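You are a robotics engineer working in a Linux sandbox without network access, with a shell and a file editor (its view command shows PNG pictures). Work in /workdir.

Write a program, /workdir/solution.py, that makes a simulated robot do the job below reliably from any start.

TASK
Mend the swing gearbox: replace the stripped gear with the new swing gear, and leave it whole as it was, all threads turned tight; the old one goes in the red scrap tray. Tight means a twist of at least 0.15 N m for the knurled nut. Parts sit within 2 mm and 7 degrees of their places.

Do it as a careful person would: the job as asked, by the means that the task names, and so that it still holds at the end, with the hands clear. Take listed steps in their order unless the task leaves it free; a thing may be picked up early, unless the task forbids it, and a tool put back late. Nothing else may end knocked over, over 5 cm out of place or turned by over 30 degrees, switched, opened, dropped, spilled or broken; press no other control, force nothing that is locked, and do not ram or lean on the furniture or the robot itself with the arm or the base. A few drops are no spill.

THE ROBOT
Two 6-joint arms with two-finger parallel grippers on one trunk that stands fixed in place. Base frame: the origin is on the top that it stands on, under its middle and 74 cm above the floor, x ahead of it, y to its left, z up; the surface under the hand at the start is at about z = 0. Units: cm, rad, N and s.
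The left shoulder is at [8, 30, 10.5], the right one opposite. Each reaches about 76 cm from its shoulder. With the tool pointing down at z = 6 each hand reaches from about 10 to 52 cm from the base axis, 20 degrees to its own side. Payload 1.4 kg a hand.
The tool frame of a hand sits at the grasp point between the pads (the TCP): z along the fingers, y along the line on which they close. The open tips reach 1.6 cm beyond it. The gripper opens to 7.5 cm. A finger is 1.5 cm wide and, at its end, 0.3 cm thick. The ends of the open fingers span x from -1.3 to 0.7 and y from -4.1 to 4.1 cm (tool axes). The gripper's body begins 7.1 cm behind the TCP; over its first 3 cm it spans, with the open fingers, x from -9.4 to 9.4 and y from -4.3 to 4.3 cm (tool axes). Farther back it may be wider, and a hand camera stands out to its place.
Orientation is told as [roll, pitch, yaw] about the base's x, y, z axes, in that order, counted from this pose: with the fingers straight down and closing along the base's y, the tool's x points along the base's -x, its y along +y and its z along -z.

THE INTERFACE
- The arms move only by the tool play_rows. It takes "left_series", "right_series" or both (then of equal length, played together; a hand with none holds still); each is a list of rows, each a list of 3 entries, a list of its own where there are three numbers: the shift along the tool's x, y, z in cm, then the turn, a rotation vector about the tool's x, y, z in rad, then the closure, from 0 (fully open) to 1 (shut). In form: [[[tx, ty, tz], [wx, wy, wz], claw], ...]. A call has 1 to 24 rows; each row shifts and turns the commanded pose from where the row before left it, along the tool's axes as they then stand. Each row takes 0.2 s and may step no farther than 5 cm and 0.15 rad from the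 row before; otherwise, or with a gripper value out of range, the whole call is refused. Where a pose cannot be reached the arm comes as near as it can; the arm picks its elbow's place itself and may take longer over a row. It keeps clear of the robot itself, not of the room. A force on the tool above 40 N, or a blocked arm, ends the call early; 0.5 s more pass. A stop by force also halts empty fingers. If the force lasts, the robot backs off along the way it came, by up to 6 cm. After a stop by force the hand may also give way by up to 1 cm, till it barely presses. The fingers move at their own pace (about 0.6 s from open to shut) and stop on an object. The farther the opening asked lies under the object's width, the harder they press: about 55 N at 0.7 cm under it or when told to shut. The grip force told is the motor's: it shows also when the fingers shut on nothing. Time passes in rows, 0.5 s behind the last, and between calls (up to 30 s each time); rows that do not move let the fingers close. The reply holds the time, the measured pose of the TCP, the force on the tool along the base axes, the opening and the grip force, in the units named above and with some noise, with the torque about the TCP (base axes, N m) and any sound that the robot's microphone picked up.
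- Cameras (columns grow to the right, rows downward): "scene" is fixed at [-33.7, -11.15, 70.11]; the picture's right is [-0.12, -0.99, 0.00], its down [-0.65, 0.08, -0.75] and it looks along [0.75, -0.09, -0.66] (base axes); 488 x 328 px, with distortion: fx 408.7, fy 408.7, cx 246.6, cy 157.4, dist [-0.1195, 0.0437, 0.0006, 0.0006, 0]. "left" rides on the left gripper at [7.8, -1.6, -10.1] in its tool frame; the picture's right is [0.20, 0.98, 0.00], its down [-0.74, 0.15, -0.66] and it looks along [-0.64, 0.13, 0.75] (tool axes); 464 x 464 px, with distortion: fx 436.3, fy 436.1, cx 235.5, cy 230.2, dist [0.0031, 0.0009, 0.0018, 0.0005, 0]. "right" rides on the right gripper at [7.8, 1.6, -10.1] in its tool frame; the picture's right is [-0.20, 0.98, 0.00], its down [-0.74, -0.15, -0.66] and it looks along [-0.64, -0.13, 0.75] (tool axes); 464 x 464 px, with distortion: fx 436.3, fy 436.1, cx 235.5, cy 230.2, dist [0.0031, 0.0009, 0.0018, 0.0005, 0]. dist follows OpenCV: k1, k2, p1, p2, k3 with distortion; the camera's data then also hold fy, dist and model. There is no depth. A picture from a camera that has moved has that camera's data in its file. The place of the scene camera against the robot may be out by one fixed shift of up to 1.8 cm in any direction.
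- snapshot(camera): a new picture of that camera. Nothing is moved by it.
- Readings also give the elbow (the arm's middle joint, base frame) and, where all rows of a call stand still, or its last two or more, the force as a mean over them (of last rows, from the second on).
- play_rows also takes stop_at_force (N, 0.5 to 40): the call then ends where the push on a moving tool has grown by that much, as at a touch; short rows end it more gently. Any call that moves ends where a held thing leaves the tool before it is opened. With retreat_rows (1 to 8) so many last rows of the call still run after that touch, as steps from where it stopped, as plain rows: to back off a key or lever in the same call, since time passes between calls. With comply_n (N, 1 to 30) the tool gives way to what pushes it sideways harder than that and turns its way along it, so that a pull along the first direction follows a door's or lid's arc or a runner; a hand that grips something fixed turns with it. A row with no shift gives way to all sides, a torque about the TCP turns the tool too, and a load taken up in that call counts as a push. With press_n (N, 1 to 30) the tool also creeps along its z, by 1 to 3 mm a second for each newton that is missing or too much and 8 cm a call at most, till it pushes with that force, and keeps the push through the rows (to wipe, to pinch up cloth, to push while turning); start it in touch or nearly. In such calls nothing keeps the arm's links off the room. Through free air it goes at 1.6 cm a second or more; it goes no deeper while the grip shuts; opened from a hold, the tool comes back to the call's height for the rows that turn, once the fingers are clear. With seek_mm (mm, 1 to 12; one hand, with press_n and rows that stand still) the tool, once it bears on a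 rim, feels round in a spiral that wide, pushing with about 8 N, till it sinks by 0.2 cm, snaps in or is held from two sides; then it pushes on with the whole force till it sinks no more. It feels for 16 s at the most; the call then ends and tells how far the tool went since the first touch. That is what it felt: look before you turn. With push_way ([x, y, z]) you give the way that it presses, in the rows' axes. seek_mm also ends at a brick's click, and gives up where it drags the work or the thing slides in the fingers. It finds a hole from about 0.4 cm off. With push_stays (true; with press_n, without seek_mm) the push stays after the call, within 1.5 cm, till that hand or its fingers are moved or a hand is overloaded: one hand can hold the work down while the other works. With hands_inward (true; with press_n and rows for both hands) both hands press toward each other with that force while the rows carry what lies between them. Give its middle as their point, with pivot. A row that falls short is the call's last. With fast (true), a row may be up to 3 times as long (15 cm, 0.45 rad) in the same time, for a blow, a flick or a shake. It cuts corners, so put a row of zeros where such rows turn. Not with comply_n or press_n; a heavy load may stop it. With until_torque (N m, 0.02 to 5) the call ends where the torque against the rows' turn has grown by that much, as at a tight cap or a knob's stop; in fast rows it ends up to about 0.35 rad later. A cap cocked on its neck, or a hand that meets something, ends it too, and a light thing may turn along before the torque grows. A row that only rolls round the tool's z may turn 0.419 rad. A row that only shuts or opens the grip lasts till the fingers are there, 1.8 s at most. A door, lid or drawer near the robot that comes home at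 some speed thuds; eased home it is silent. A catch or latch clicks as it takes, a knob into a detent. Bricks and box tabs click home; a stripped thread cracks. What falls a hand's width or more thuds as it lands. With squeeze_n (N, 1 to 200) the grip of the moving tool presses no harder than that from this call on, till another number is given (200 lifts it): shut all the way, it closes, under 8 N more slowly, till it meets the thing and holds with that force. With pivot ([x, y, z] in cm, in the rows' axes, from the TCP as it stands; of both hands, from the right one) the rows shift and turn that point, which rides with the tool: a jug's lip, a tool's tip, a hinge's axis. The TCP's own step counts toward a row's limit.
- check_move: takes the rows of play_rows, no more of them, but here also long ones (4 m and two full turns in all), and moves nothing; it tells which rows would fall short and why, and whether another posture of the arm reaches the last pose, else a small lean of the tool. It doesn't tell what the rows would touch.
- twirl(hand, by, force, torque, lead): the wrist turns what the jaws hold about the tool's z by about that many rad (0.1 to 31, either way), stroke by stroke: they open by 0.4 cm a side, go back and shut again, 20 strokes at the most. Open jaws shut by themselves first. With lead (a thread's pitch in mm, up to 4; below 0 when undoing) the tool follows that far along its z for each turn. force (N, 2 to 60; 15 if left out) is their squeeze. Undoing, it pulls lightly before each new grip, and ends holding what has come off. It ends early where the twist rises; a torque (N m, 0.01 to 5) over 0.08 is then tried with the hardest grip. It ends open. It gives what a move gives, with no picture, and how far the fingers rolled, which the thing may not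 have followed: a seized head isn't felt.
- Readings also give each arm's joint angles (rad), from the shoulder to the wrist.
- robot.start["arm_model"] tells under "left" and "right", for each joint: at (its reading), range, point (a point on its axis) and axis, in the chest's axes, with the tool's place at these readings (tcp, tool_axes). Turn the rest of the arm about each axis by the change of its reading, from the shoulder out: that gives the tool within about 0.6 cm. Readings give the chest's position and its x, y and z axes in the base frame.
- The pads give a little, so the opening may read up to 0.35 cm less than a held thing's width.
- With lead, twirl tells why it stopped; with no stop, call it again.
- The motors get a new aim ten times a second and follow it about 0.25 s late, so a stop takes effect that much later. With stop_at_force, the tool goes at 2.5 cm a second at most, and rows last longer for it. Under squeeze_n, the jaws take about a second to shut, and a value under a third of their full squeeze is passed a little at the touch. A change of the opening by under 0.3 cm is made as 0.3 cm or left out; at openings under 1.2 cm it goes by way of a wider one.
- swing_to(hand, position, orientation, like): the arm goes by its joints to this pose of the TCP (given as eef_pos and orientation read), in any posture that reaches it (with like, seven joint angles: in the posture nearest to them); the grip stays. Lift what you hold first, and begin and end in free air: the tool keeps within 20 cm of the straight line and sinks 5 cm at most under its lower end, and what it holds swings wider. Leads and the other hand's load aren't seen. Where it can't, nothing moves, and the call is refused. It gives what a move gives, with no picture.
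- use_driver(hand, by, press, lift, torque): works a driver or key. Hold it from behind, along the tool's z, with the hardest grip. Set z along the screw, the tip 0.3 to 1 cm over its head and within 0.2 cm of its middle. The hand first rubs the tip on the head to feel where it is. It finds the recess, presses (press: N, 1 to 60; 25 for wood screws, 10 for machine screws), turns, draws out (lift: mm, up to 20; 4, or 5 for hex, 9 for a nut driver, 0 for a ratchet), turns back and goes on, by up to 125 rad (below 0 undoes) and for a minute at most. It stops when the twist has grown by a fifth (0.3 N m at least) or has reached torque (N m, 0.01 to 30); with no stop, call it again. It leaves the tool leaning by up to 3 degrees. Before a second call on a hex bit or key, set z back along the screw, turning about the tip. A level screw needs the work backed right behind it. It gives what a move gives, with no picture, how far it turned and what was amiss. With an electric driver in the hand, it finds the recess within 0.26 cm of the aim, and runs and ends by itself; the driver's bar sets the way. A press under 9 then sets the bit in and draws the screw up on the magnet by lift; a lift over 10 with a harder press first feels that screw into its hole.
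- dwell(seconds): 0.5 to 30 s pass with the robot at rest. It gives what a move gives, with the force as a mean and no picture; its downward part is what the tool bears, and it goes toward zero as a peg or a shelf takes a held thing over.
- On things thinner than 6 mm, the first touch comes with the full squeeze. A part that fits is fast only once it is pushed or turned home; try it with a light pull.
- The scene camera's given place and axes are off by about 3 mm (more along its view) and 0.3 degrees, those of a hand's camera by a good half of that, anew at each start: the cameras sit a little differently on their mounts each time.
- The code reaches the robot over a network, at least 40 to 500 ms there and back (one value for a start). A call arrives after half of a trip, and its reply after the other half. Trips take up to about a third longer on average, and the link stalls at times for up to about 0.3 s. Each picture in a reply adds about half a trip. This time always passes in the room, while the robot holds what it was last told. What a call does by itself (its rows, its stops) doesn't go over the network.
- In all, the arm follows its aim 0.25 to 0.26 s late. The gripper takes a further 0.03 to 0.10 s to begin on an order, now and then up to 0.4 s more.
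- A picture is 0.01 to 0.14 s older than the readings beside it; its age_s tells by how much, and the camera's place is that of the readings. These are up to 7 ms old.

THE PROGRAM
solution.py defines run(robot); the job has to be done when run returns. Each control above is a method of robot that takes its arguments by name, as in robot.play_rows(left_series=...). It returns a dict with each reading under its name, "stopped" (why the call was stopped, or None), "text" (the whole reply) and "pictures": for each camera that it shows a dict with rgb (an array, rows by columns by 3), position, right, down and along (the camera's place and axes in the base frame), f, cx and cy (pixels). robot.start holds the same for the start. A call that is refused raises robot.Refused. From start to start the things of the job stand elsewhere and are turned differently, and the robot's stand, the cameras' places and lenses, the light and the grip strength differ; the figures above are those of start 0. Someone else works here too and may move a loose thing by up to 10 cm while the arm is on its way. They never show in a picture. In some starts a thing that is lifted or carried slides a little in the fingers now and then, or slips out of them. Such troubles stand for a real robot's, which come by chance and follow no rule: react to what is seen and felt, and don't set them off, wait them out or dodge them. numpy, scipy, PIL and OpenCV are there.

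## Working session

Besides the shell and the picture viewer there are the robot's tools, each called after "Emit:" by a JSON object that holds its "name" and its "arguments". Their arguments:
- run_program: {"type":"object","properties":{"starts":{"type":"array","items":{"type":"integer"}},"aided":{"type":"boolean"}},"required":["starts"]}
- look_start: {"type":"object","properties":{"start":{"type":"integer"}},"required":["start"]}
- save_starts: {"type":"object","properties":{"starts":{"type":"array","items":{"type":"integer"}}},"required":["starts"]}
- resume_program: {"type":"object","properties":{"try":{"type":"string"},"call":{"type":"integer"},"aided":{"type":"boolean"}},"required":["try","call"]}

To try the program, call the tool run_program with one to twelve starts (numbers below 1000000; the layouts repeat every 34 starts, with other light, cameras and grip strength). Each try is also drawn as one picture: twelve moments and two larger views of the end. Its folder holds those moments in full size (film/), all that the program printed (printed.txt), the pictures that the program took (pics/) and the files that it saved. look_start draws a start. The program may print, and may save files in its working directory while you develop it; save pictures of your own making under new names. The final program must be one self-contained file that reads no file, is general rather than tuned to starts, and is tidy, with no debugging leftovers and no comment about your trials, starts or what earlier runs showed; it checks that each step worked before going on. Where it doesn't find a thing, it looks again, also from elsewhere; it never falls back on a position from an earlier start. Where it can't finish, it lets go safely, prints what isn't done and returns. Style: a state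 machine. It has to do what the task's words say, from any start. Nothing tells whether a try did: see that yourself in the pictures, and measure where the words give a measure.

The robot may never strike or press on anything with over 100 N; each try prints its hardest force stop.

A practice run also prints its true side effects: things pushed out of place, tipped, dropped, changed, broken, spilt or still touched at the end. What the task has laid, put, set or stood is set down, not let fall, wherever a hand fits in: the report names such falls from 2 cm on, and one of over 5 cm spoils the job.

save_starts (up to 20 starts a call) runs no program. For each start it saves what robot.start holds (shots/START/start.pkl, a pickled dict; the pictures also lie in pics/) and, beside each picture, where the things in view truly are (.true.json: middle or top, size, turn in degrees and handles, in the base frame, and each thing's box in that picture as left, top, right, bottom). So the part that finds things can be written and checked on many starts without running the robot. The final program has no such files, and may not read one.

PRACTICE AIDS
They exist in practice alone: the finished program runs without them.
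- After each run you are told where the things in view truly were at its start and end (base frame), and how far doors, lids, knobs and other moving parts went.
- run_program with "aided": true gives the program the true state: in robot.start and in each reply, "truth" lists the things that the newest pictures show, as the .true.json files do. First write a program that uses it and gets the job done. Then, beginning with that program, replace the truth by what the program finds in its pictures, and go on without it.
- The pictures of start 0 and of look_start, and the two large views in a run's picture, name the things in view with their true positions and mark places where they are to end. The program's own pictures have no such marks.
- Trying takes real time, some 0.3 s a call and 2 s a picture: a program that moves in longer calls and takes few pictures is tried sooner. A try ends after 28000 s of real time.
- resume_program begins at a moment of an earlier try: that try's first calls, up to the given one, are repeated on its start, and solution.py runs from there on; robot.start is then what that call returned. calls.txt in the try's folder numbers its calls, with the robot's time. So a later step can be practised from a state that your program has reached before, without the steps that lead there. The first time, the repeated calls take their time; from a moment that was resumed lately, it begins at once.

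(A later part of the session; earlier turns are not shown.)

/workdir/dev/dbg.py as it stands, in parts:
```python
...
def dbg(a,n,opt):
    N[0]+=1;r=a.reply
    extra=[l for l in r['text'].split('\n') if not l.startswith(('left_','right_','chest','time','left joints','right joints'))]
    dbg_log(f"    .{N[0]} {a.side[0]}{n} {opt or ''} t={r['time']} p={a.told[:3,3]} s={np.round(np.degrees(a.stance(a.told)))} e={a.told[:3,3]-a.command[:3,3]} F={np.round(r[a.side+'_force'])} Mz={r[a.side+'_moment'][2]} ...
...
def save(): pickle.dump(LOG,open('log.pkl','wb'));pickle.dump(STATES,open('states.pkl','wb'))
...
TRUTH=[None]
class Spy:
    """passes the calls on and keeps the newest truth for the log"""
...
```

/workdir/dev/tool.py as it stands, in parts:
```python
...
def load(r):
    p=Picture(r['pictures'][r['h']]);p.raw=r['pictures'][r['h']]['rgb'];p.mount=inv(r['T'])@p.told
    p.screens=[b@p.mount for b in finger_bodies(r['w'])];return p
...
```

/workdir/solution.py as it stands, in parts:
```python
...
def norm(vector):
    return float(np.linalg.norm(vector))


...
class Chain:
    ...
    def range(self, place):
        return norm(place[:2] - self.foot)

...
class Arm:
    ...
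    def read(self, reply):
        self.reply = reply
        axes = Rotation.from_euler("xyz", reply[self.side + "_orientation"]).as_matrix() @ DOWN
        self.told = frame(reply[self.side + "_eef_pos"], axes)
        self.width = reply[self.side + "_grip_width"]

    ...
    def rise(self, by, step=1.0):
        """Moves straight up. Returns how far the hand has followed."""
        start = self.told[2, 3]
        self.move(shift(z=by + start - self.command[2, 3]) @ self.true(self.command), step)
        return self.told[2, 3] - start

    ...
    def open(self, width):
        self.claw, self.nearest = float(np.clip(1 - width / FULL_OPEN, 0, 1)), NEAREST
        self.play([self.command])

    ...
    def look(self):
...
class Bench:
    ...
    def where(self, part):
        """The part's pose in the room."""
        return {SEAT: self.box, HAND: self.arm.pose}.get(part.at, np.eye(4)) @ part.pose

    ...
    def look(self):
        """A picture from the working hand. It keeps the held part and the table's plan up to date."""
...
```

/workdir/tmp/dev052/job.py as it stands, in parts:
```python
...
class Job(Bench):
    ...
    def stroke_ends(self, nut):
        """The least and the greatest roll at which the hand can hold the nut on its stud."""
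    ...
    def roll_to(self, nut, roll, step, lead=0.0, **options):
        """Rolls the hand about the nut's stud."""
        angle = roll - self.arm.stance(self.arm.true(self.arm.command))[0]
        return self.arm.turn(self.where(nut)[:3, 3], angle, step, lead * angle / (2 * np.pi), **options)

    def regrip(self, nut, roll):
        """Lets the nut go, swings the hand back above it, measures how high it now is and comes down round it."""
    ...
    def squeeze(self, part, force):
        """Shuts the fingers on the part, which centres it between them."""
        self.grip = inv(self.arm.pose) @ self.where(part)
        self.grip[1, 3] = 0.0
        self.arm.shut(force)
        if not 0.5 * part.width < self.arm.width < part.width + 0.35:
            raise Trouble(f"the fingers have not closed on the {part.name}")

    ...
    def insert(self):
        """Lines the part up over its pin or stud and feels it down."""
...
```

View /workdir/tmp/a.png

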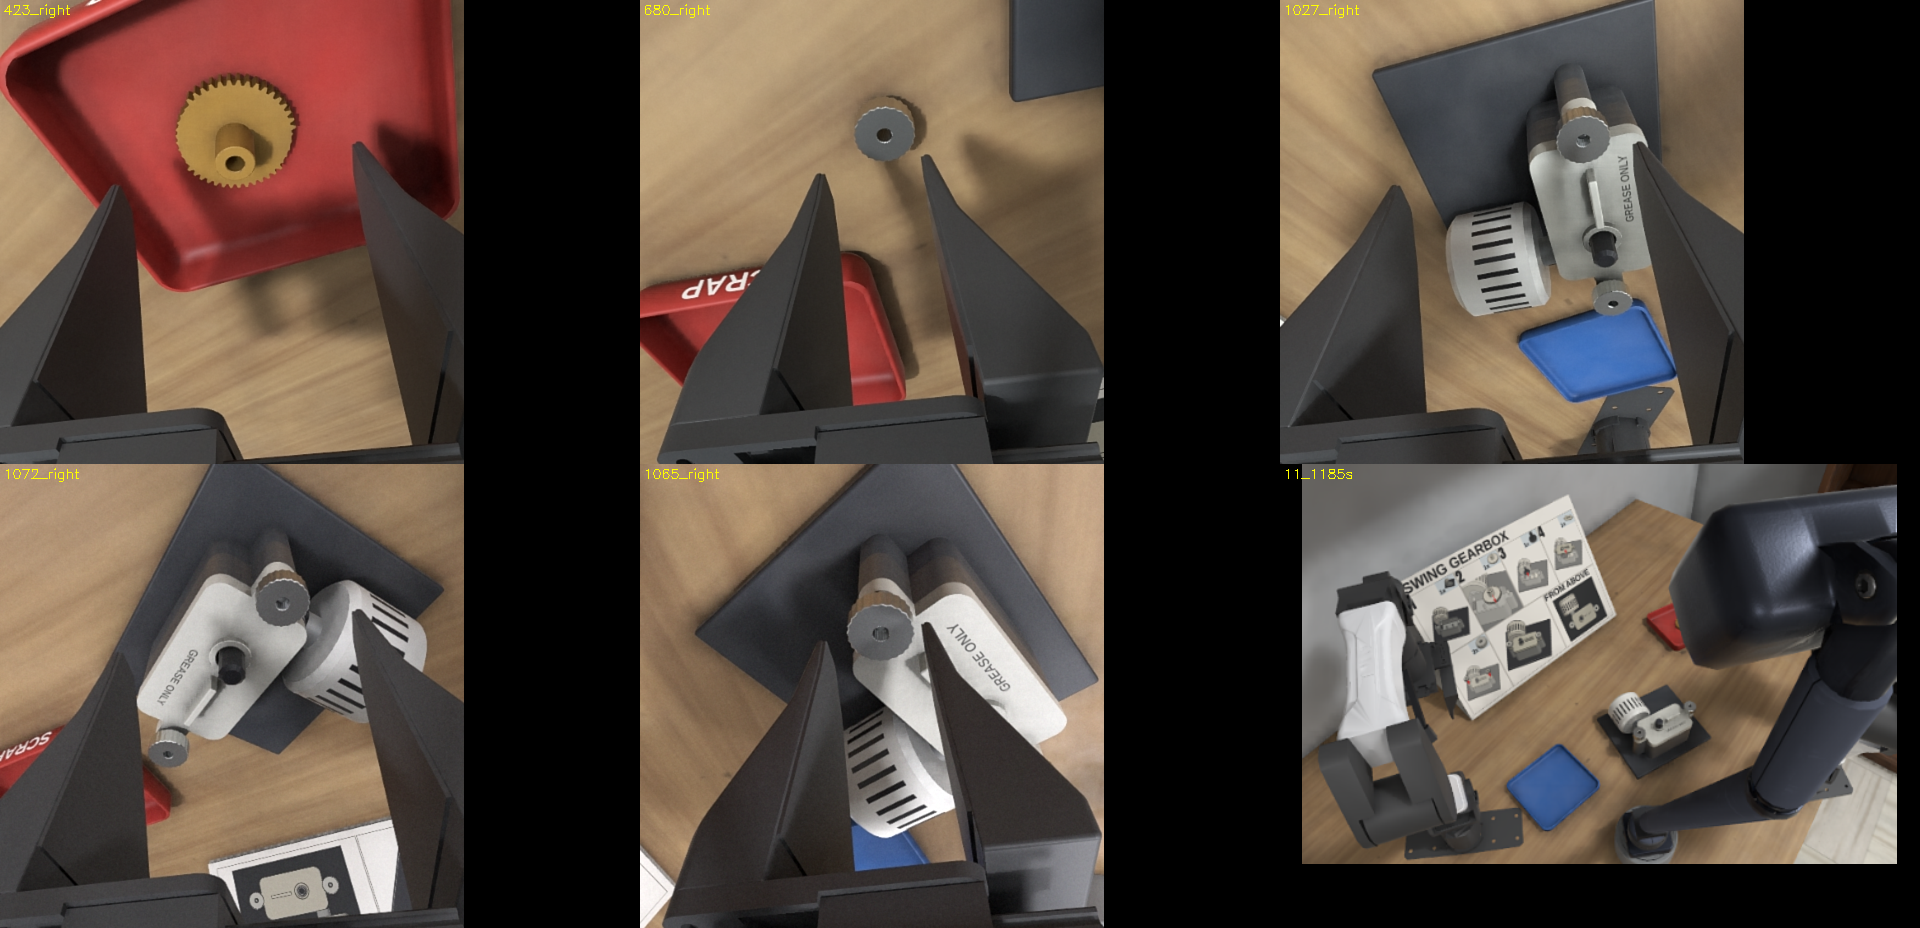

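Emit:
{"name": "save_starts", "arguments": {"starts": [214]}}

```text
shots/214: start.pkl, pics/000_scene.true.json, pics/000_right.true.json, pics/000_left.true.json
```

```bash
cd /workdir && tail -1 runs/052_start214/calls.txt && cat > tmp/e_tight.py <<'E'
import sys;sys.path.insert(0,'/workdir/dev')
import dbg,job,pickle
from job import *
class J(job.Job):
    def withdraw(s): return None
    def inspect(s): return None
    def screw(s):
        nut,a=s.part,s.arm;low,high=s.stroke_ends(nut)
        def yaw():
            a.look();p=s.where(nut)[:3,3]
            c=[t for t in dbg.TRUTH[0] if t['name']=='knurled nut' and norm(np.array(t['centre'])-p)<4]
            return {k:v for k,v in c[0].items() if 'turn' in k or 'yaw' in k} if c else None
        print(nut.name,'before',yaw())
        s.squeeze(nut,60);m0=s.robot.dwell(seconds=0.5)[a.side+'_moment'][2]
        for k in range(1,15):
            s.roll_to(nut,high-0.02*k,0.13)
            m=np.mean([s.robot.dwell(seconds=0.5)[a.side+'_moment'][2] for _ in range(2)])
            print('  asked %.1f deg, twist %.2f (raw %.2f)'%(np.degrees(0.02*k),m-m0,m),yaw())
            if abs(m-m0)>0.45: break
        s.regrip(nut,high);a.rise(2.0)
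        return s.next_step
def run(robot):
    class R: start=pickle.load(open('/workdir/shots/214/start.pkl','rb'))
    j=J(R);j.robot=spy=dbg.Spy(robot)
    now=robot.dwell(seconds=0.5)
    for a in j.arms:
        a.robot=spy;a.read(now);a.command=a.told;a.claw=1-a.width/7.5 if a.width<7.3 else 0.0
    j.steps=j.steps[-2:]
    try: j.run()
    finally: dbg.save()
E
cp tmp/e_tight.py solution.py
```

```text
962 1206.6 s play_rows
```

Emit:
{"name": "resume_program", "arguments": {"try": "052_start214", "call": 962, "aided": true}}

```text
start 214: the program ran to its end; ended at 1364 s after 161 calls; force stops 0; side effects: none; picture: runs/054_start214/film.png
truly, at the start (base frame, cm): swing gear case middle [38.4, 24.9, 3.8], turned -158.0 degrees; new swing gear middle [59.8, 36.4, 1.5], turned -144.0 degrees; worm wheel middle [38.7, 28.0, 5.6], turned -158.0 degrees; gearbox cover middle [37.4, 27.5, 6.5], turned -158.0 degrees; knurled nut middle [42.6, 29.6, 7.0], turned -158.0 degrees; knurled nut middle [32.2, 25.5, 7.0], turned -158.0 degrees; scrap top [19.8, 1.8, 0.4], turned -144.0 degrees; blue spares tray middle [59.8, 36.4, 0.6], turned -144.0 degrees; gearbox leaflet middle [59.5, 2.7, 13.3], turned -132.0 degrees; red scrap tray middle [19.8, 1.8, 1.2], turned -144.0 degrees
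truly, at the end (base frame, cm): swing gear case middle [38.4, 24.9, 3.8], turned -158.0 degrees; worm wheel middle [38.7, 28.1, 5.6], turned -158.0 degrees; gearbox cover middle [37.3, 27.6, 6.4], turned -158.0 degrees; knurled nut middle [42.6, 29.6, 7.0], turned -178.0 degrees; knurled nut middle [32.2, 25.5, 7.0], turned -113.0 degrees; stripped gear middle [21.8, 2.0, 1.5], turned 133.0 degrees; scrap top [19.8, 1.8, 0.4], turned -144.0 degrees; red scrap tray middle [19.8, 1.8, 1.2], turned -144.0 degrees; blue spares tray middle [59.8, 36.4, 0.6], turned -144.0 degrees; gearbox leaflet middle [59.5, 2.7, 13.3], turned -132.0 degrees
second nut before {'yaw': -177.0}
  asked 1.1 deg, twist 0.12 (raw 0.08) {'yaw': -177.0}
  asked 2.3 deg, twist 0.14 (raw 0.10) {'yaw': -177.0}
  asked 3.4 deg, twist 0.19 (raw 0.15) {'yaw': -177.0}
  asked 4.6 deg, twist 0.24 (raw 0.20) {'yaw': -177.0}
  asked 5.7 deg, twist 0.29 (raw 0.25) {'yaw': -177.0}
  asked 6.9 deg, twist 0.34 (raw 0.30) {'yaw': -178.0}
  asked 8.0 deg, twist 0.36 (raw 0.33) {'yaw': -178.0}
  asked 9.2 deg, twist 0.48 (raw 0.44) {'yaw': -178.0}
first nut before {'yaw': -103.0}
  asked 1.1 deg, twist 0.12 (raw 0.15) {'yaw': -104.0}
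  asked 2.3 deg, twist 0.20 (raw 0.23) {'yaw': -104.0}
  asked 3.4 deg, twist 0.30 (raw 0.33) {'yaw': -104.0}
  asked 4.6 deg, twist 0.30 (raw 0.33) {'yaw': -105.0}
  asked 5.7 deg, twist 0.31 (raw 0.34) {'yaw': -106.0}
  asked 6.9 deg, twist 0.39 (raw 0.41) {'yaw': -107.0}
  asked 8.0 deg, twist 0.36 (raw 0.40) {'yaw': -108.0}
  asked 9.2 deg, twist 0.33 (raw 0.36) {'yaw': -108.0}
  asked 10.3 deg, twist 0.38 (raw 0.41) {'yaw': -109.0}
  asked 11.5 deg, twist 0.33 (raw 0.36) {'yaw': -110.0}
  asked 12.6 deg, twist 0.32 (raw 0.35) {'yaw': -111.0}
  asked 13.8 deg, twist 0.38 (raw 0.41) {'yaw': -111.0}
  asked 14.9 deg, twist 0.39 (raw 0.42) {'yaw': -112.0}
  asked 16.0 deg, twist 0.34 (raw 0.37) {'yaw': -113.0}
```

```bash
cd /workdir && cp tmp/solution_052.py solution.py && cmp solution.py runs/052_start207/solution.py && echo restored; grep -n "#" solution.py | grep -iE "run [0-9]|start [0-9]|trial|earlier|debug|todo"; grep -nE "^import|^from" solution.py; grep -nE "[^._a-z]open\(|pickle|imread|np\.load" solution.py
```

```text
restored
9:import re
10:from dataclasses import dataclass
11:from itertools import product, takewhile
13:import cv2
14:import numpy as np
15:from scipy.spatial import ConvexHull
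16:from scipy.spatial.transform import Rotation
903:    def open(self, width):
```

Emit:
{"name": "run_program", "arguments": {"starts": [219,220,221,222,223,224,225,226,227,228,229,230], "aided": false}}

```text
start 219: the program ran to its end; ended at 1187 s after 961 calls; force stops 0; side effects: none; picture: runs/055_start219/film.png
truly, at the start (base frame, cm): swing gear case middle [27.7, -18.3, 3.8], turned -86.0 degrees; new swing gear middle [19.6, 4.9, 1.5], turned -25.0 degrees; worm wheel middle [24.8, -17.1, 5.6], turned -86.0 degrees; gearbox cover middle [24.9, -18.5, 6.5], turned -86.0 degrees; knurled nut middle [24.5, -12.9, 7.0], turned -86.0 degrees; knurled nut middle [25.2, -24.1, 7.0], turned -86.0 degrees; scrap top [52.4, -25.2, 0.4], turned -43.0 degrees; red scrap tray middle [52.4, -25.2, 1.2], turned -43.0 degrees; blue spares tray middle [19.6, 4.9, 0.6], turned -25.0 degrees; gearbox leaflet middle [55.3, 6.9, 13.3], turned -54.0 degrees
truly, at the end (base frame, cm): swing gear case middle [27.7, -18.3, 3.8], turned -86.0 degrees; worm wheel middle [24.8, -17.1, 5.6], turned -86.0 degrees; gearbox cover middle [24.8, -18.6, 6.4], turned -86.0 degrees; knurled nut middle [24.5, -12.9, 7.0], turned -89.0 degrees; knurled nut middle [25.2, -24.1, 7.0], turned -43.0 degrees; stripped gear middle [53.7, -26.0, 1.5], turned -83.0 degrees; scrap top [52.4, -25.2, 0.4], turned -43.0 degrees; blue spares tray middle [19.6, 4.9, 0.6], turned -25.0 degrees; red scrap tray middle [52.4, -25.2, 1.2], turned -43.0 degrees; gearbox leaflet middle [55.3, 6.9, 13.3], turned -54.0 degrees
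The gearbox is mended.

start 220: the program ran to its end; ended at 1290 s after 953 calls; force stops 0; side effects: none; picture: runs/055_start220/film.png
truly, at the start (base frame, cm): swing gear case middle [38.5, 17.5, 3.8], turned -172.0 degrees; new swing gear middle [55.3, 38.6, 1.5], turned -103.0 degrees; worm wheel middle [39.5, 20.4, 5.6], turned -172.0 degrees; gearbox cover middle [38.1, 20.2, 6.5], turned -172.0 degrees; knurled nut middle [43.7, 21.0, 7.0], turned -172.0 degrees; knurled nut middle [32.6, 19.4, 7.0], turned -172.0 degrees; scrap top [24.3, 4.3, 0.4], turned -134.0 degrees; blue spares tray middle [55.3, 38.6, 0.6], turned -103.0 degrees; red scrap tray middle [24.3, 4.3, 1.2], turned -134.0 degrees; gearbox leaflet middle [58.4, -2.4, 13.3], turned -135.0 degrees
truly, at the end (base frame, cm): swing gear case middle [38.5, 17.5, 3.8], turned -172.0 degrees; worm wheel middle [39.5, 20.4, 5.6], turned -172.0 degrees; gearbox cover middle [38.1, 20.2, 6.4], turned -172.0 degrees; knurled nut middle [43.7, 21.0, 7.0], turned 175.0 degrees; knurled nut middle [32.6, 19.4, 7.0], turned -130.0 degrees; stripped gear middle [26.0, 4.5, 1.5], turned 142.0 degrees; scrap top [24.3, 4.3, 0.4], turned -134.0 degrees; red scrap tray middle [24.3, 4.3, 1.2], turned -134.0 degrees; blue spares tray middle [55.3, 38.6, 0.6], turned -103.0 degrees
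The gearbox is mended.

start 221: the program ran to its end; ended at 1227 s after 1046 calls; force stops 0; side effects: none; picture: runs/055_start221/film.png
truly, at the start (base frame, cm): swing gear case middle [33.2, -3.6, 3.8], turned -53.0 degrees; new swing gear middle [14.6, 14.6, 1.5], turned -35.0 degrees; worm wheel middle [30.1, -4.2, 5.6], turned -53.0 degrees; gearbox cover middle [31.0, -5.3, 6.5], turned -53.0 degrees; knurled nut middle [27.6, -0.8, 7.0], turned -53.0 degrees; knurled nut middle [34.3, -9.8, 7.0], turned -53.0 degrees; scrap top [46.9, -21.0, 0.4], turned -56.0 degrees; red scrap tray middle [46.9, -21.0, 1.2], turned -56.0 degrees; blue spares tray middle [14.6, 14.6, 0.6], turned -35.0 degrees; gearbox leaflet middle [53.3, 15.8, 13.3], turned -47.0 degrees
truly, at the end (base frame, cm): swing gear case middle [33.2, -3.6, 3.8], turned -53.0 degrees; worm wheel middle [30.1, -4.2, 5.6], turned -53.0 degrees; gearbox cover middle [31.0, -5.4, 6.4], turned -53.0 degrees; knurled nut middle [27.6, -0.8, 7.0], turned -21.0 degrees; knurled nut middle [34.3, -9.8, 7.0], turned 15.0 degrees; stripped gear middle [48.1, -22.1, 1.5], turned -80.0 degrees; scrap top [46.9, -21.0, 0.4], turned -56.0 degrees; blue spares tray middle [14.6, 14.6, 0.6], turned -35.0 degrees; red scrap tray middle [46.9, -21.0, 1.2], turned -56.0 degrees; gearbox leaflet middle [53.3, 15.8, 13.3], turned -47.0 degrees
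grasp: the first nut is not where it was
The gearbox is mended.

start 222: the program ran to its end; ended at 1117 s after 937 calls; force stops 0; side effects: none; picture: runs/055_start222/film.png
truly, at the start (base frame, cm): swing gear case middle [23.5, -10.0, 3.8], turned -76.0 degrees; new swing gear middle [36.7, 15.6, 1.5], turned -63.0 degrees; worm wheel middle [20.4, -9.4, 5.6], turned -76.0 degrees; gearbox cover middle [20.8, -10.7, 6.5], turned -76.0 degrees; knurled nut middle [19.4, -5.3, 7.0], turned -76.0 degrees; knurled nut middle [22.1, -16.2, 7.0], turned -76.0 degrees; scrap top [32.4, -33.2, 0.4], turned -79.0 degrees; red scrap tray middle [32.4, -33.2, 1.2], turned -79.0 degrees; blue spares tray middle [36.7, 15.6, 0.6], turned -63.0 degrees; gearbox leaflet middle [62.5, -6.4, 13.3], turned -90.0 degrees
truly, at the end (base frame, cm): swing gear case middle [23.5, -10.1, 3.8], turned -76.0 degrees; new swing gear middle [21.2, -12.2, 4.1], turned -80.0 degrees; worm wheel middle [20.4, -9.4, 5.6], turned -75.0 degrees; gearbox cover middle [20.7, -10.7, 6.4], turned -76.0 degrees; knurled nut middle [19.4, -5.3, 7.0], turned -75.0 degrees; knurled nut middle [22.1, -16.2, 7.0], turned -42.0 degrees; stripped gear middle [32.9, -34.4, 1.5], turned -174.0 degrees; scrap top [32.4, -33.2, 0.4], turned -79.0 degrees; red scrap tray middle [32.4, -33.2, 1.2], turned -79.0 degrees; blue spares tray middle [36.7, 15.6, 0.6], turned -63.0 degrees
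The gearbox is mended.

start 223: the program ran to its end; ended at 1399 s after 1036 calls; force stops 0; side effects: none; picture: runs/055_start223/film.png
truly, at the start (base frame, cm): swing gear case middle [29.2, -3.5, 3.8], turned -35.0 degrees; new swing gear middle [17.0, 13.5, 1.5], turned -54.0 degrees; worm wheel middle [26.4, -5.0, 5.6], turned -35.0 degrees; gearbox cover middle [27.6, -5.8, 6.5], turned -35.0 degrees; knurled nut middle [23.0, -2.5, 7.0], turned -35.0 degrees; knurled nut middle [32.1, -9.0, 7.0], turned -35.0 degrees; scrap top [47.0, -18.7, 0.4], turned -52.0 degrees; red scrap tray middle [47.0, -18.7, 1.2], turned -52.0 degrees; gearbox leaflet middle [49.8, 18.1, 13.3], turned -48.0 degrees; blue spares tray middle [17.0, 13.5, 0.6], turned -54.0 degrees
truly, at the end (base frame, cm): swing gear case middle [29.2, -3.5, 3.8], turned -35.0 degrees; worm wheel middle [26.4, -5.0, 5.6], turned -35.0 degrees; gearbox cover middle [27.6, -5.8, 6.4], turned -36.0 degrees; knurled nut middle [23.0, -2.5, 7.0], turned -38.0 degrees; knurled nut middle [32.1, -9.0, 7.0], turned -13.0 degrees; stripped gear middle [48.3, -19.4, 1.5], turned -76.0 degrees; scrap top [47.0, -18.7, 0.4], turned -52.0 degrees; blue spares tray middle [17.0, 13.5, 0.6], turned -54.0 degrees; gearbox leaflet middle [49.8, 18.1, 13.3], turned -48.0 degrees; red scrap tray middle [47.0, -18.7, 1.2], turned -52.0 degrees
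The gearbox is mended.

start 224: the program ran to its end; ended at 1196 s after 1006 calls; force stops 0; side effects: none; picture: runs/055_start224/film.png
truly, at the start (base frame, cm): swing gear case middle [38.5, 16.5, 3.8], turned -137.0 degrees; new swing gear middle [55.9, 37.2, 1.5], turned -109.0 degrees; worm wheel middle [37.6, 19.5, 5.6], turned -137.0 degrees; gearbox cover middle [36.6, 18.6, 6.5], turned -137.0 degrees; knurled nut middle [40.7, 22.4, 7.0], turned -137.0 degrees; knurled nut middle [32.5, 14.8, 7.0], turned -137.0 degrees; scrap top [22.4, 2.2, 0.4], turned -128.0 degrees; blue spares tray middle [55.9, 37.2, 0.6], turned -109.0 degrees; gearbox leaflet middle [55.8, -0.1, 13.3], turned -135.0 degrees; red scrap tray middle [22.4, 2.2, 1.2], turned -128.0 degrees
truly, at the end (base frame, cm): swing gear case middle [38.5, 16.5, 3.8], turned -137.0 degrees; worm wheel middle [37.7, 19.6, 5.6], turned -137.0 degrees; gearbox cover middle [36.6, 18.5, 6.4], turned -137.0 degrees; knurled nut middle [40.7, 22.4, 7.0], turned 142.0 degrees; knurled nut middle [32.5, 14.8, 7.0], turned -153.0 degrees; stripped gear middle [24.2, 2.8, 1.5], turned -146.0 degrees; scrap top [22.4, 2.2, 0.4], turned -128.0 degrees; red scrap tray middle [22.4, 2.2, 1.2], turned -128.0 degrees; blue spares tray middle [55.9, 37.2, 0.6], turned -109.0 degrees
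The gearbox is mended.

start 225: the program ran to its end; ended at 1148 s after 960 calls; force stops 0; side effects: none; picture: runs/055_start225/film.png
truly, at the start (base frame, cm): swing gear case middle [31.0, -13.6, 3.8], turned -47.0 degrees; new swing gear middle [17.6, 7.6, 1.5], turned -70.0 degrees; worm wheel middle [28.0, -14.5, 5.6], turned -47.0 degrees; gearbox cover middle [28.9, -15.5, 6.5], turned -47.0 degrees; knurled nut middle [32.8, -19.6, 7.0], turned -47.0 degrees; scrap top [53.1, -27.9, 0.4], turned -56.0 degrees; red scrap tray middle [53.1, -27.9, 1.2], turned -56.0 degrees; gearbox leaflet middle [56.0, 6.4, 13.3], turned -44.0 degrees; blue spares tray middle [17.6, 7.6, 0.6], turned -70.0 degrees
truly, at the end (base frame, cm): swing gear case middle [31.0, -13.6, 3.8], turned -47.0 degrees; worm wheel middle [28.0, -14.5, 5.6], turned -46.0 degrees; gearbox cover middle [29.0, -15.5, 6.4], turned -47.0 degrees; knurled nut middle [25.1, -11.4, 7.0], turned -51.0 degrees; knurled nut middle [32.8, -19.6, 7.0], turned -66.0 degrees; stripped gear middle [54.7, -28.5, 1.5], turned -88.0 degrees; scrap top [53.1, -27.9, 0.4], turned -56.0 degrees; blue spares tray middle [17.6, 7.6, 0.6], turned -70.0 degrees; red scrap tray middle [53.1, -27.9, 1.2], turned -56.0 degrees
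The gearbox is mended.

start 226: the program ran to its end; ended at 1412 s after 1066 calls; force stops 0; side effects: none; picture: runs/055_start226/film.png
truly, at the start (base frame, cm): swing gear case middle [17.3, 11.5, 3.8], turned -87.0 degrees; new swing gear middle [26.8, 33.0, 1.5], turned -114.0 degrees; worm wheel middle [14.4, 12.8, 5.6], turned -87.0 degrees; gearbox cover middle [14.5, 11.4, 6.5], turned -87.0 degrees; knurled nut middle [14.2, 17.0, 7.0], turned -87.0 degrees; knurled nut middle [14.8, 5.8, 7.0], turned -87.0 degrees; scrap top [29.7, -14.9, 0.4], turned -82.0 degrees; blue spares tray middle [26.8, 33.0, 0.6], turned -114.0 degrees; red scrap tray middle [29.7, -14.9, 1.2], turned -82.0 degrees; gearbox leaflet middle [59.1, 14.4, 13.3], turned -93.0 degrees
truly, at the end (base frame, cm): swing gear case middle [17.4, 11.6, 3.8], turned -88.0 degrees; worm wheel middle [14.5, 12.9, 5.6], turned -88.0 degrees; gearbox cover middle [14.6, 11.4, 6.4], turned -88.0 degrees; knurled nut middle [14.4, 17.1, 7.0], turned -80.0 degrees; knurled nut middle [14.8, 5.9, 7.0], turned 162.0 degrees; stripped gear middle [30.9, -14.7, 1.5], turned -62.0 degrees; scrap top [29.7, -14.9, 0.4], turned -82.0 degrees; blue spares tray middle [26.8, 33.0, 0.6], turned -114.0 degrees; red scrap tray middle [29.7, -14.9, 1.2], turned -82.0 degrees
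put_aside: the left arm was stopped: stopped in row 23 (left hand): the held thing left the tool; the commanded pose is now the measured one
put_aside: the first nut is yet to be seen standing
The gearbox is mended.

start 227: the program ran to its end; ended at 1124 s after 964 calls; force stops 0; side effects: none; picture: runs/055_start227/film.png
truly, at the start (base frame, cm): swing gear case middle [33.7, -11.7, 3.8], turned -65.0 degrees; new swing gear middle [10.8, 8.4, 1.5], turned -45.0 degrees; worm wheel middle [30.5, -11.6, 5.6], turned -65.0 degrees; gearbox cover middle [31.1, -12.9, 6.5], turned -65.0 degrees; knurled nut middle [28.8, -7.8, 7.0], turned -65.0 degrees; knurled nut middle [33.5, -18.0, 7.0], turned -65.0 degrees; scrap top [48.7, -28.1, 0.4], turned -50.0 degrees; red scrap tray middle [48.7, -28.1, 1.2], turned -50.0 degrees; gearbox leaflet middle [52.3, 9.3, 13.3], turned -46.0 degrees; blue spares tray middle [10.8, 8.4, 0.6], turned -45.0 degrees
truly, at the end (base frame, cm): swing gear case middle [33.6, -11.7, 3.8], turned -65.0 degrees; worm wheel middle [30.5, -11.6, 5.6], turned -65.0 degrees; gearbox cover middle [31.1, -12.9, 6.4], turned -65.0 degrees; knurled nut middle [28.8, -7.8, 7.0], turned -78.0 degrees; knurled nut middle [33.4, -18.0, 7.0], turned -37.0 degrees; stripped gear middle [50.1, -28.7, 1.5], turned -88.0 degrees; scrap top [48.7, -28.1, 0.4], turned -50.0 degrees; blue spares tray middle [10.8, 8.4, 0.6], turned -45.0 degrees; red scrap tray middle [48.7, -28.1, 1.2], turned -50.0 degrees; gearbox leaflet middle [52.3, 9.3, 13.3], turned -46.0 degrees
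The gearbox is mended.

start 228: the program ran to its end; ended at 1420 s after 905 calls; force stops 0; side effects: none; picture: runs/055_start228/film.png
truly, at the start (base frame, cm): swing gear case middle [29.9, 18.6, 3.8], turned -100.0 degrees; new swing gear middle [29.8, 38.8, 1.5], turned -103.0 degrees; worm wheel middle [27.3, 20.4, 5.6], turned -100.0 degrees; gearbox cover middle [27.1, 19.1, 6.5], turned -100.0 degrees; knurled nut middle [28.1, 24.6, 7.0], turned -100.0 degrees; knurled nut middle [26.1, 13.5, 7.0], turned -100.0 degrees; scrap top [29.4, -10.1, 0.4], turned -71.0 degrees; blue spares tray middle [29.8, 38.8, 0.6], turned -103.0 degrees; gearbox leaflet middle [58.3, 18.4, 13.3], turned -95.0 degrees; red scrap tray middle [29.4, -10.1, 1.2], turned -71.0 degrees
truly, at the end (base frame, cm): swing gear case middle [29.9, 18.6, 3.8], turned -100.0 degrees; worm wheel middle [27.4, 20.4, 5.6], turned -100.0 degrees; gearbox cover middle [27.2, 19.0, 6.4], turned -100.0 degrees; knurled nut middle [28.1, 24.6, 7.0], turned -109.0 degrees; knurled nut middle [26.1, 13.5, 7.0], turned -90.0 degrees; stripped gear middle [31.3, -10.7, 1.5], turned -147.0 degrees; scrap top [29.4, -10.1, 0.4], turned -71.0 degrees; blue spares tray middle [29.8, 38.8, 0.6], turned -103.0 degrees; red scrap tray middle [29.4, -10.1, 1.2], turned -71.0 degrees
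put_aside: the worm wheel has not met the table
The gearbox is mended.

start 229: the program ran to its end; ended at 1301 s after 909 calls; force stops 0; side effects: none; picture: runs/055_start229/film.png
truly, at the start (base frame, cm): swing gear case middle [23.2, -8.7, 3.8], turned -76.0 degrees; new swing gear middle [32.4, 13.6, 1.5], turned -88.0 degrees; worm wheel middle [20.2, -8.0, 5.6], turned -76.0 degrees; gearbox cover middle [20.5, -9.4, 6.5], turned -76.0 degrees; knurled nut middle [19.1, -4.0, 7.0], turned -76.0 degrees; knurled nut middle [21.9, -14.8, 7.0], turned -76.0 degrees; scrap top [34.7, -32.6, 0.4], turned -93.0 degrees; red scrap tray middle [34.7, -32.6, 1.2], turned -93.0 degrees; blue spares tray middle [32.4, 13.6, 0.6], turned -88.0 degrees; gearbox leaflet middle [62.2, -6.8, 13.3], turned -92.0 degrees
truly, at the end (base frame, cm): swing gear case middle [23.2, -8.7, 3.8], turned -76.0 degrees; new swing gear middle [20.9, -10.9, 4.1], turned 74.0 degrees; worm wheel middle [20.2, -8.0, 5.6], turned -75.0 degrees; gearbox cover middle [20.5, -9.5, 6.4], turned -76.0 degrees; knurled nut middle [19.1, -4.0, 7.0], turned -53.0 degrees; knurled nut middle [21.9, -14.8, 7.0], turned -39.0 degrees; stripped gear middle [35.3, -34.3, 1.5], turned -172.0 degrees; scrap top [34.7, -32.6, 0.4], turned -93.0 degrees; red scrap tray middle [34.7, -32.6, 1.2], turned -93.0 degrees; blue spares tray middle [32.4, 13.6, 0.6], turned -88.0 degrees
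The gearbox is mended.

start 230: the program ran to its end; ended at 1258 s after 1015 calls; force stops 0; side effects: none; picture: runs/055_start230/film.png
truly, at the start (base frame, cm): swing gear case middle [31.7, -14.7, 3.8], turned -28.0 degrees; new swing gear middle [20.3, 3.7, 1.5], turned -72.0 degrees; gearbox cover middle [30.4, -17.2, 6.5], turned -28.0 degrees; knurled nut middle [25.5, -14.6, 7.0], turned -28.0 degrees; knurled nut middle [35.4, -19.9, 7.0], turned -28.0 degrees; scrap top [54.0, -25.7, 0.4], turned -37.0 degrees; red scrap tray middle [54.0, -25.7, 1.2], turned -37.0 degrees; gearbox leaflet middle [56.4, 5.7, 13.3], turned -34.0 degrees; blue spares tray middle [20.3, 3.7, 0.6], turned -72.0 degrees
truly, at the end (base frame, cm): swing gear case middle [31.7, -14.7, 3.8], turned -28.0 degrees; gearbox cover middle [30.5, -17.2, 6.4], turned -29.0 degrees; knurled nut middle [25.5, -14.5, 7.0], turned -24.0 degrees; knurled nut middle [35.3, -19.9, 7.0], turned -2.0 degrees; stripped gear middle [56.4, -26.6, 1.5], turned -86.0 degrees; scrap top [54.0, -25.7, 0.4], turned -37.0 degrees; blue spares tray middle [20.3, 3.7, 0.6], turned -72.0 degrees; red scrap tray middle [54.0, -25.7, 1.2], turned -37.0 degrees
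The gearbox is mended.
```

```bash
cd /workdir && cmp solution.py tmp/solution_052.py && echo same && wc -l solution.py && python3 -c "import ast;ast.parse(open('solution.py').read());print('ok')" && grep -nE "open\(|truth|pickle|imread|imwrite" solution.py | head
```

```text
same
1843 solution.py
ok
903:    def open(self, width):
1478:        self.arm.open(nut.opening)
1502:        self.arm.open(part.opening)
1578:            self.arm.open(FULL_OPEN)
1623:        self.arm.open(part.opening)
1693:        self.arm.open(FULL_OPEN)
1754:        self.arm.open(FULL_OPEN)
1792:        self.arm.open(FULL_OPEN)
1816:            self.arm.open(max(self.arm.width, self.part.opening))
1836:            self.arm.open(max(self.arm.width, 3.1))
```

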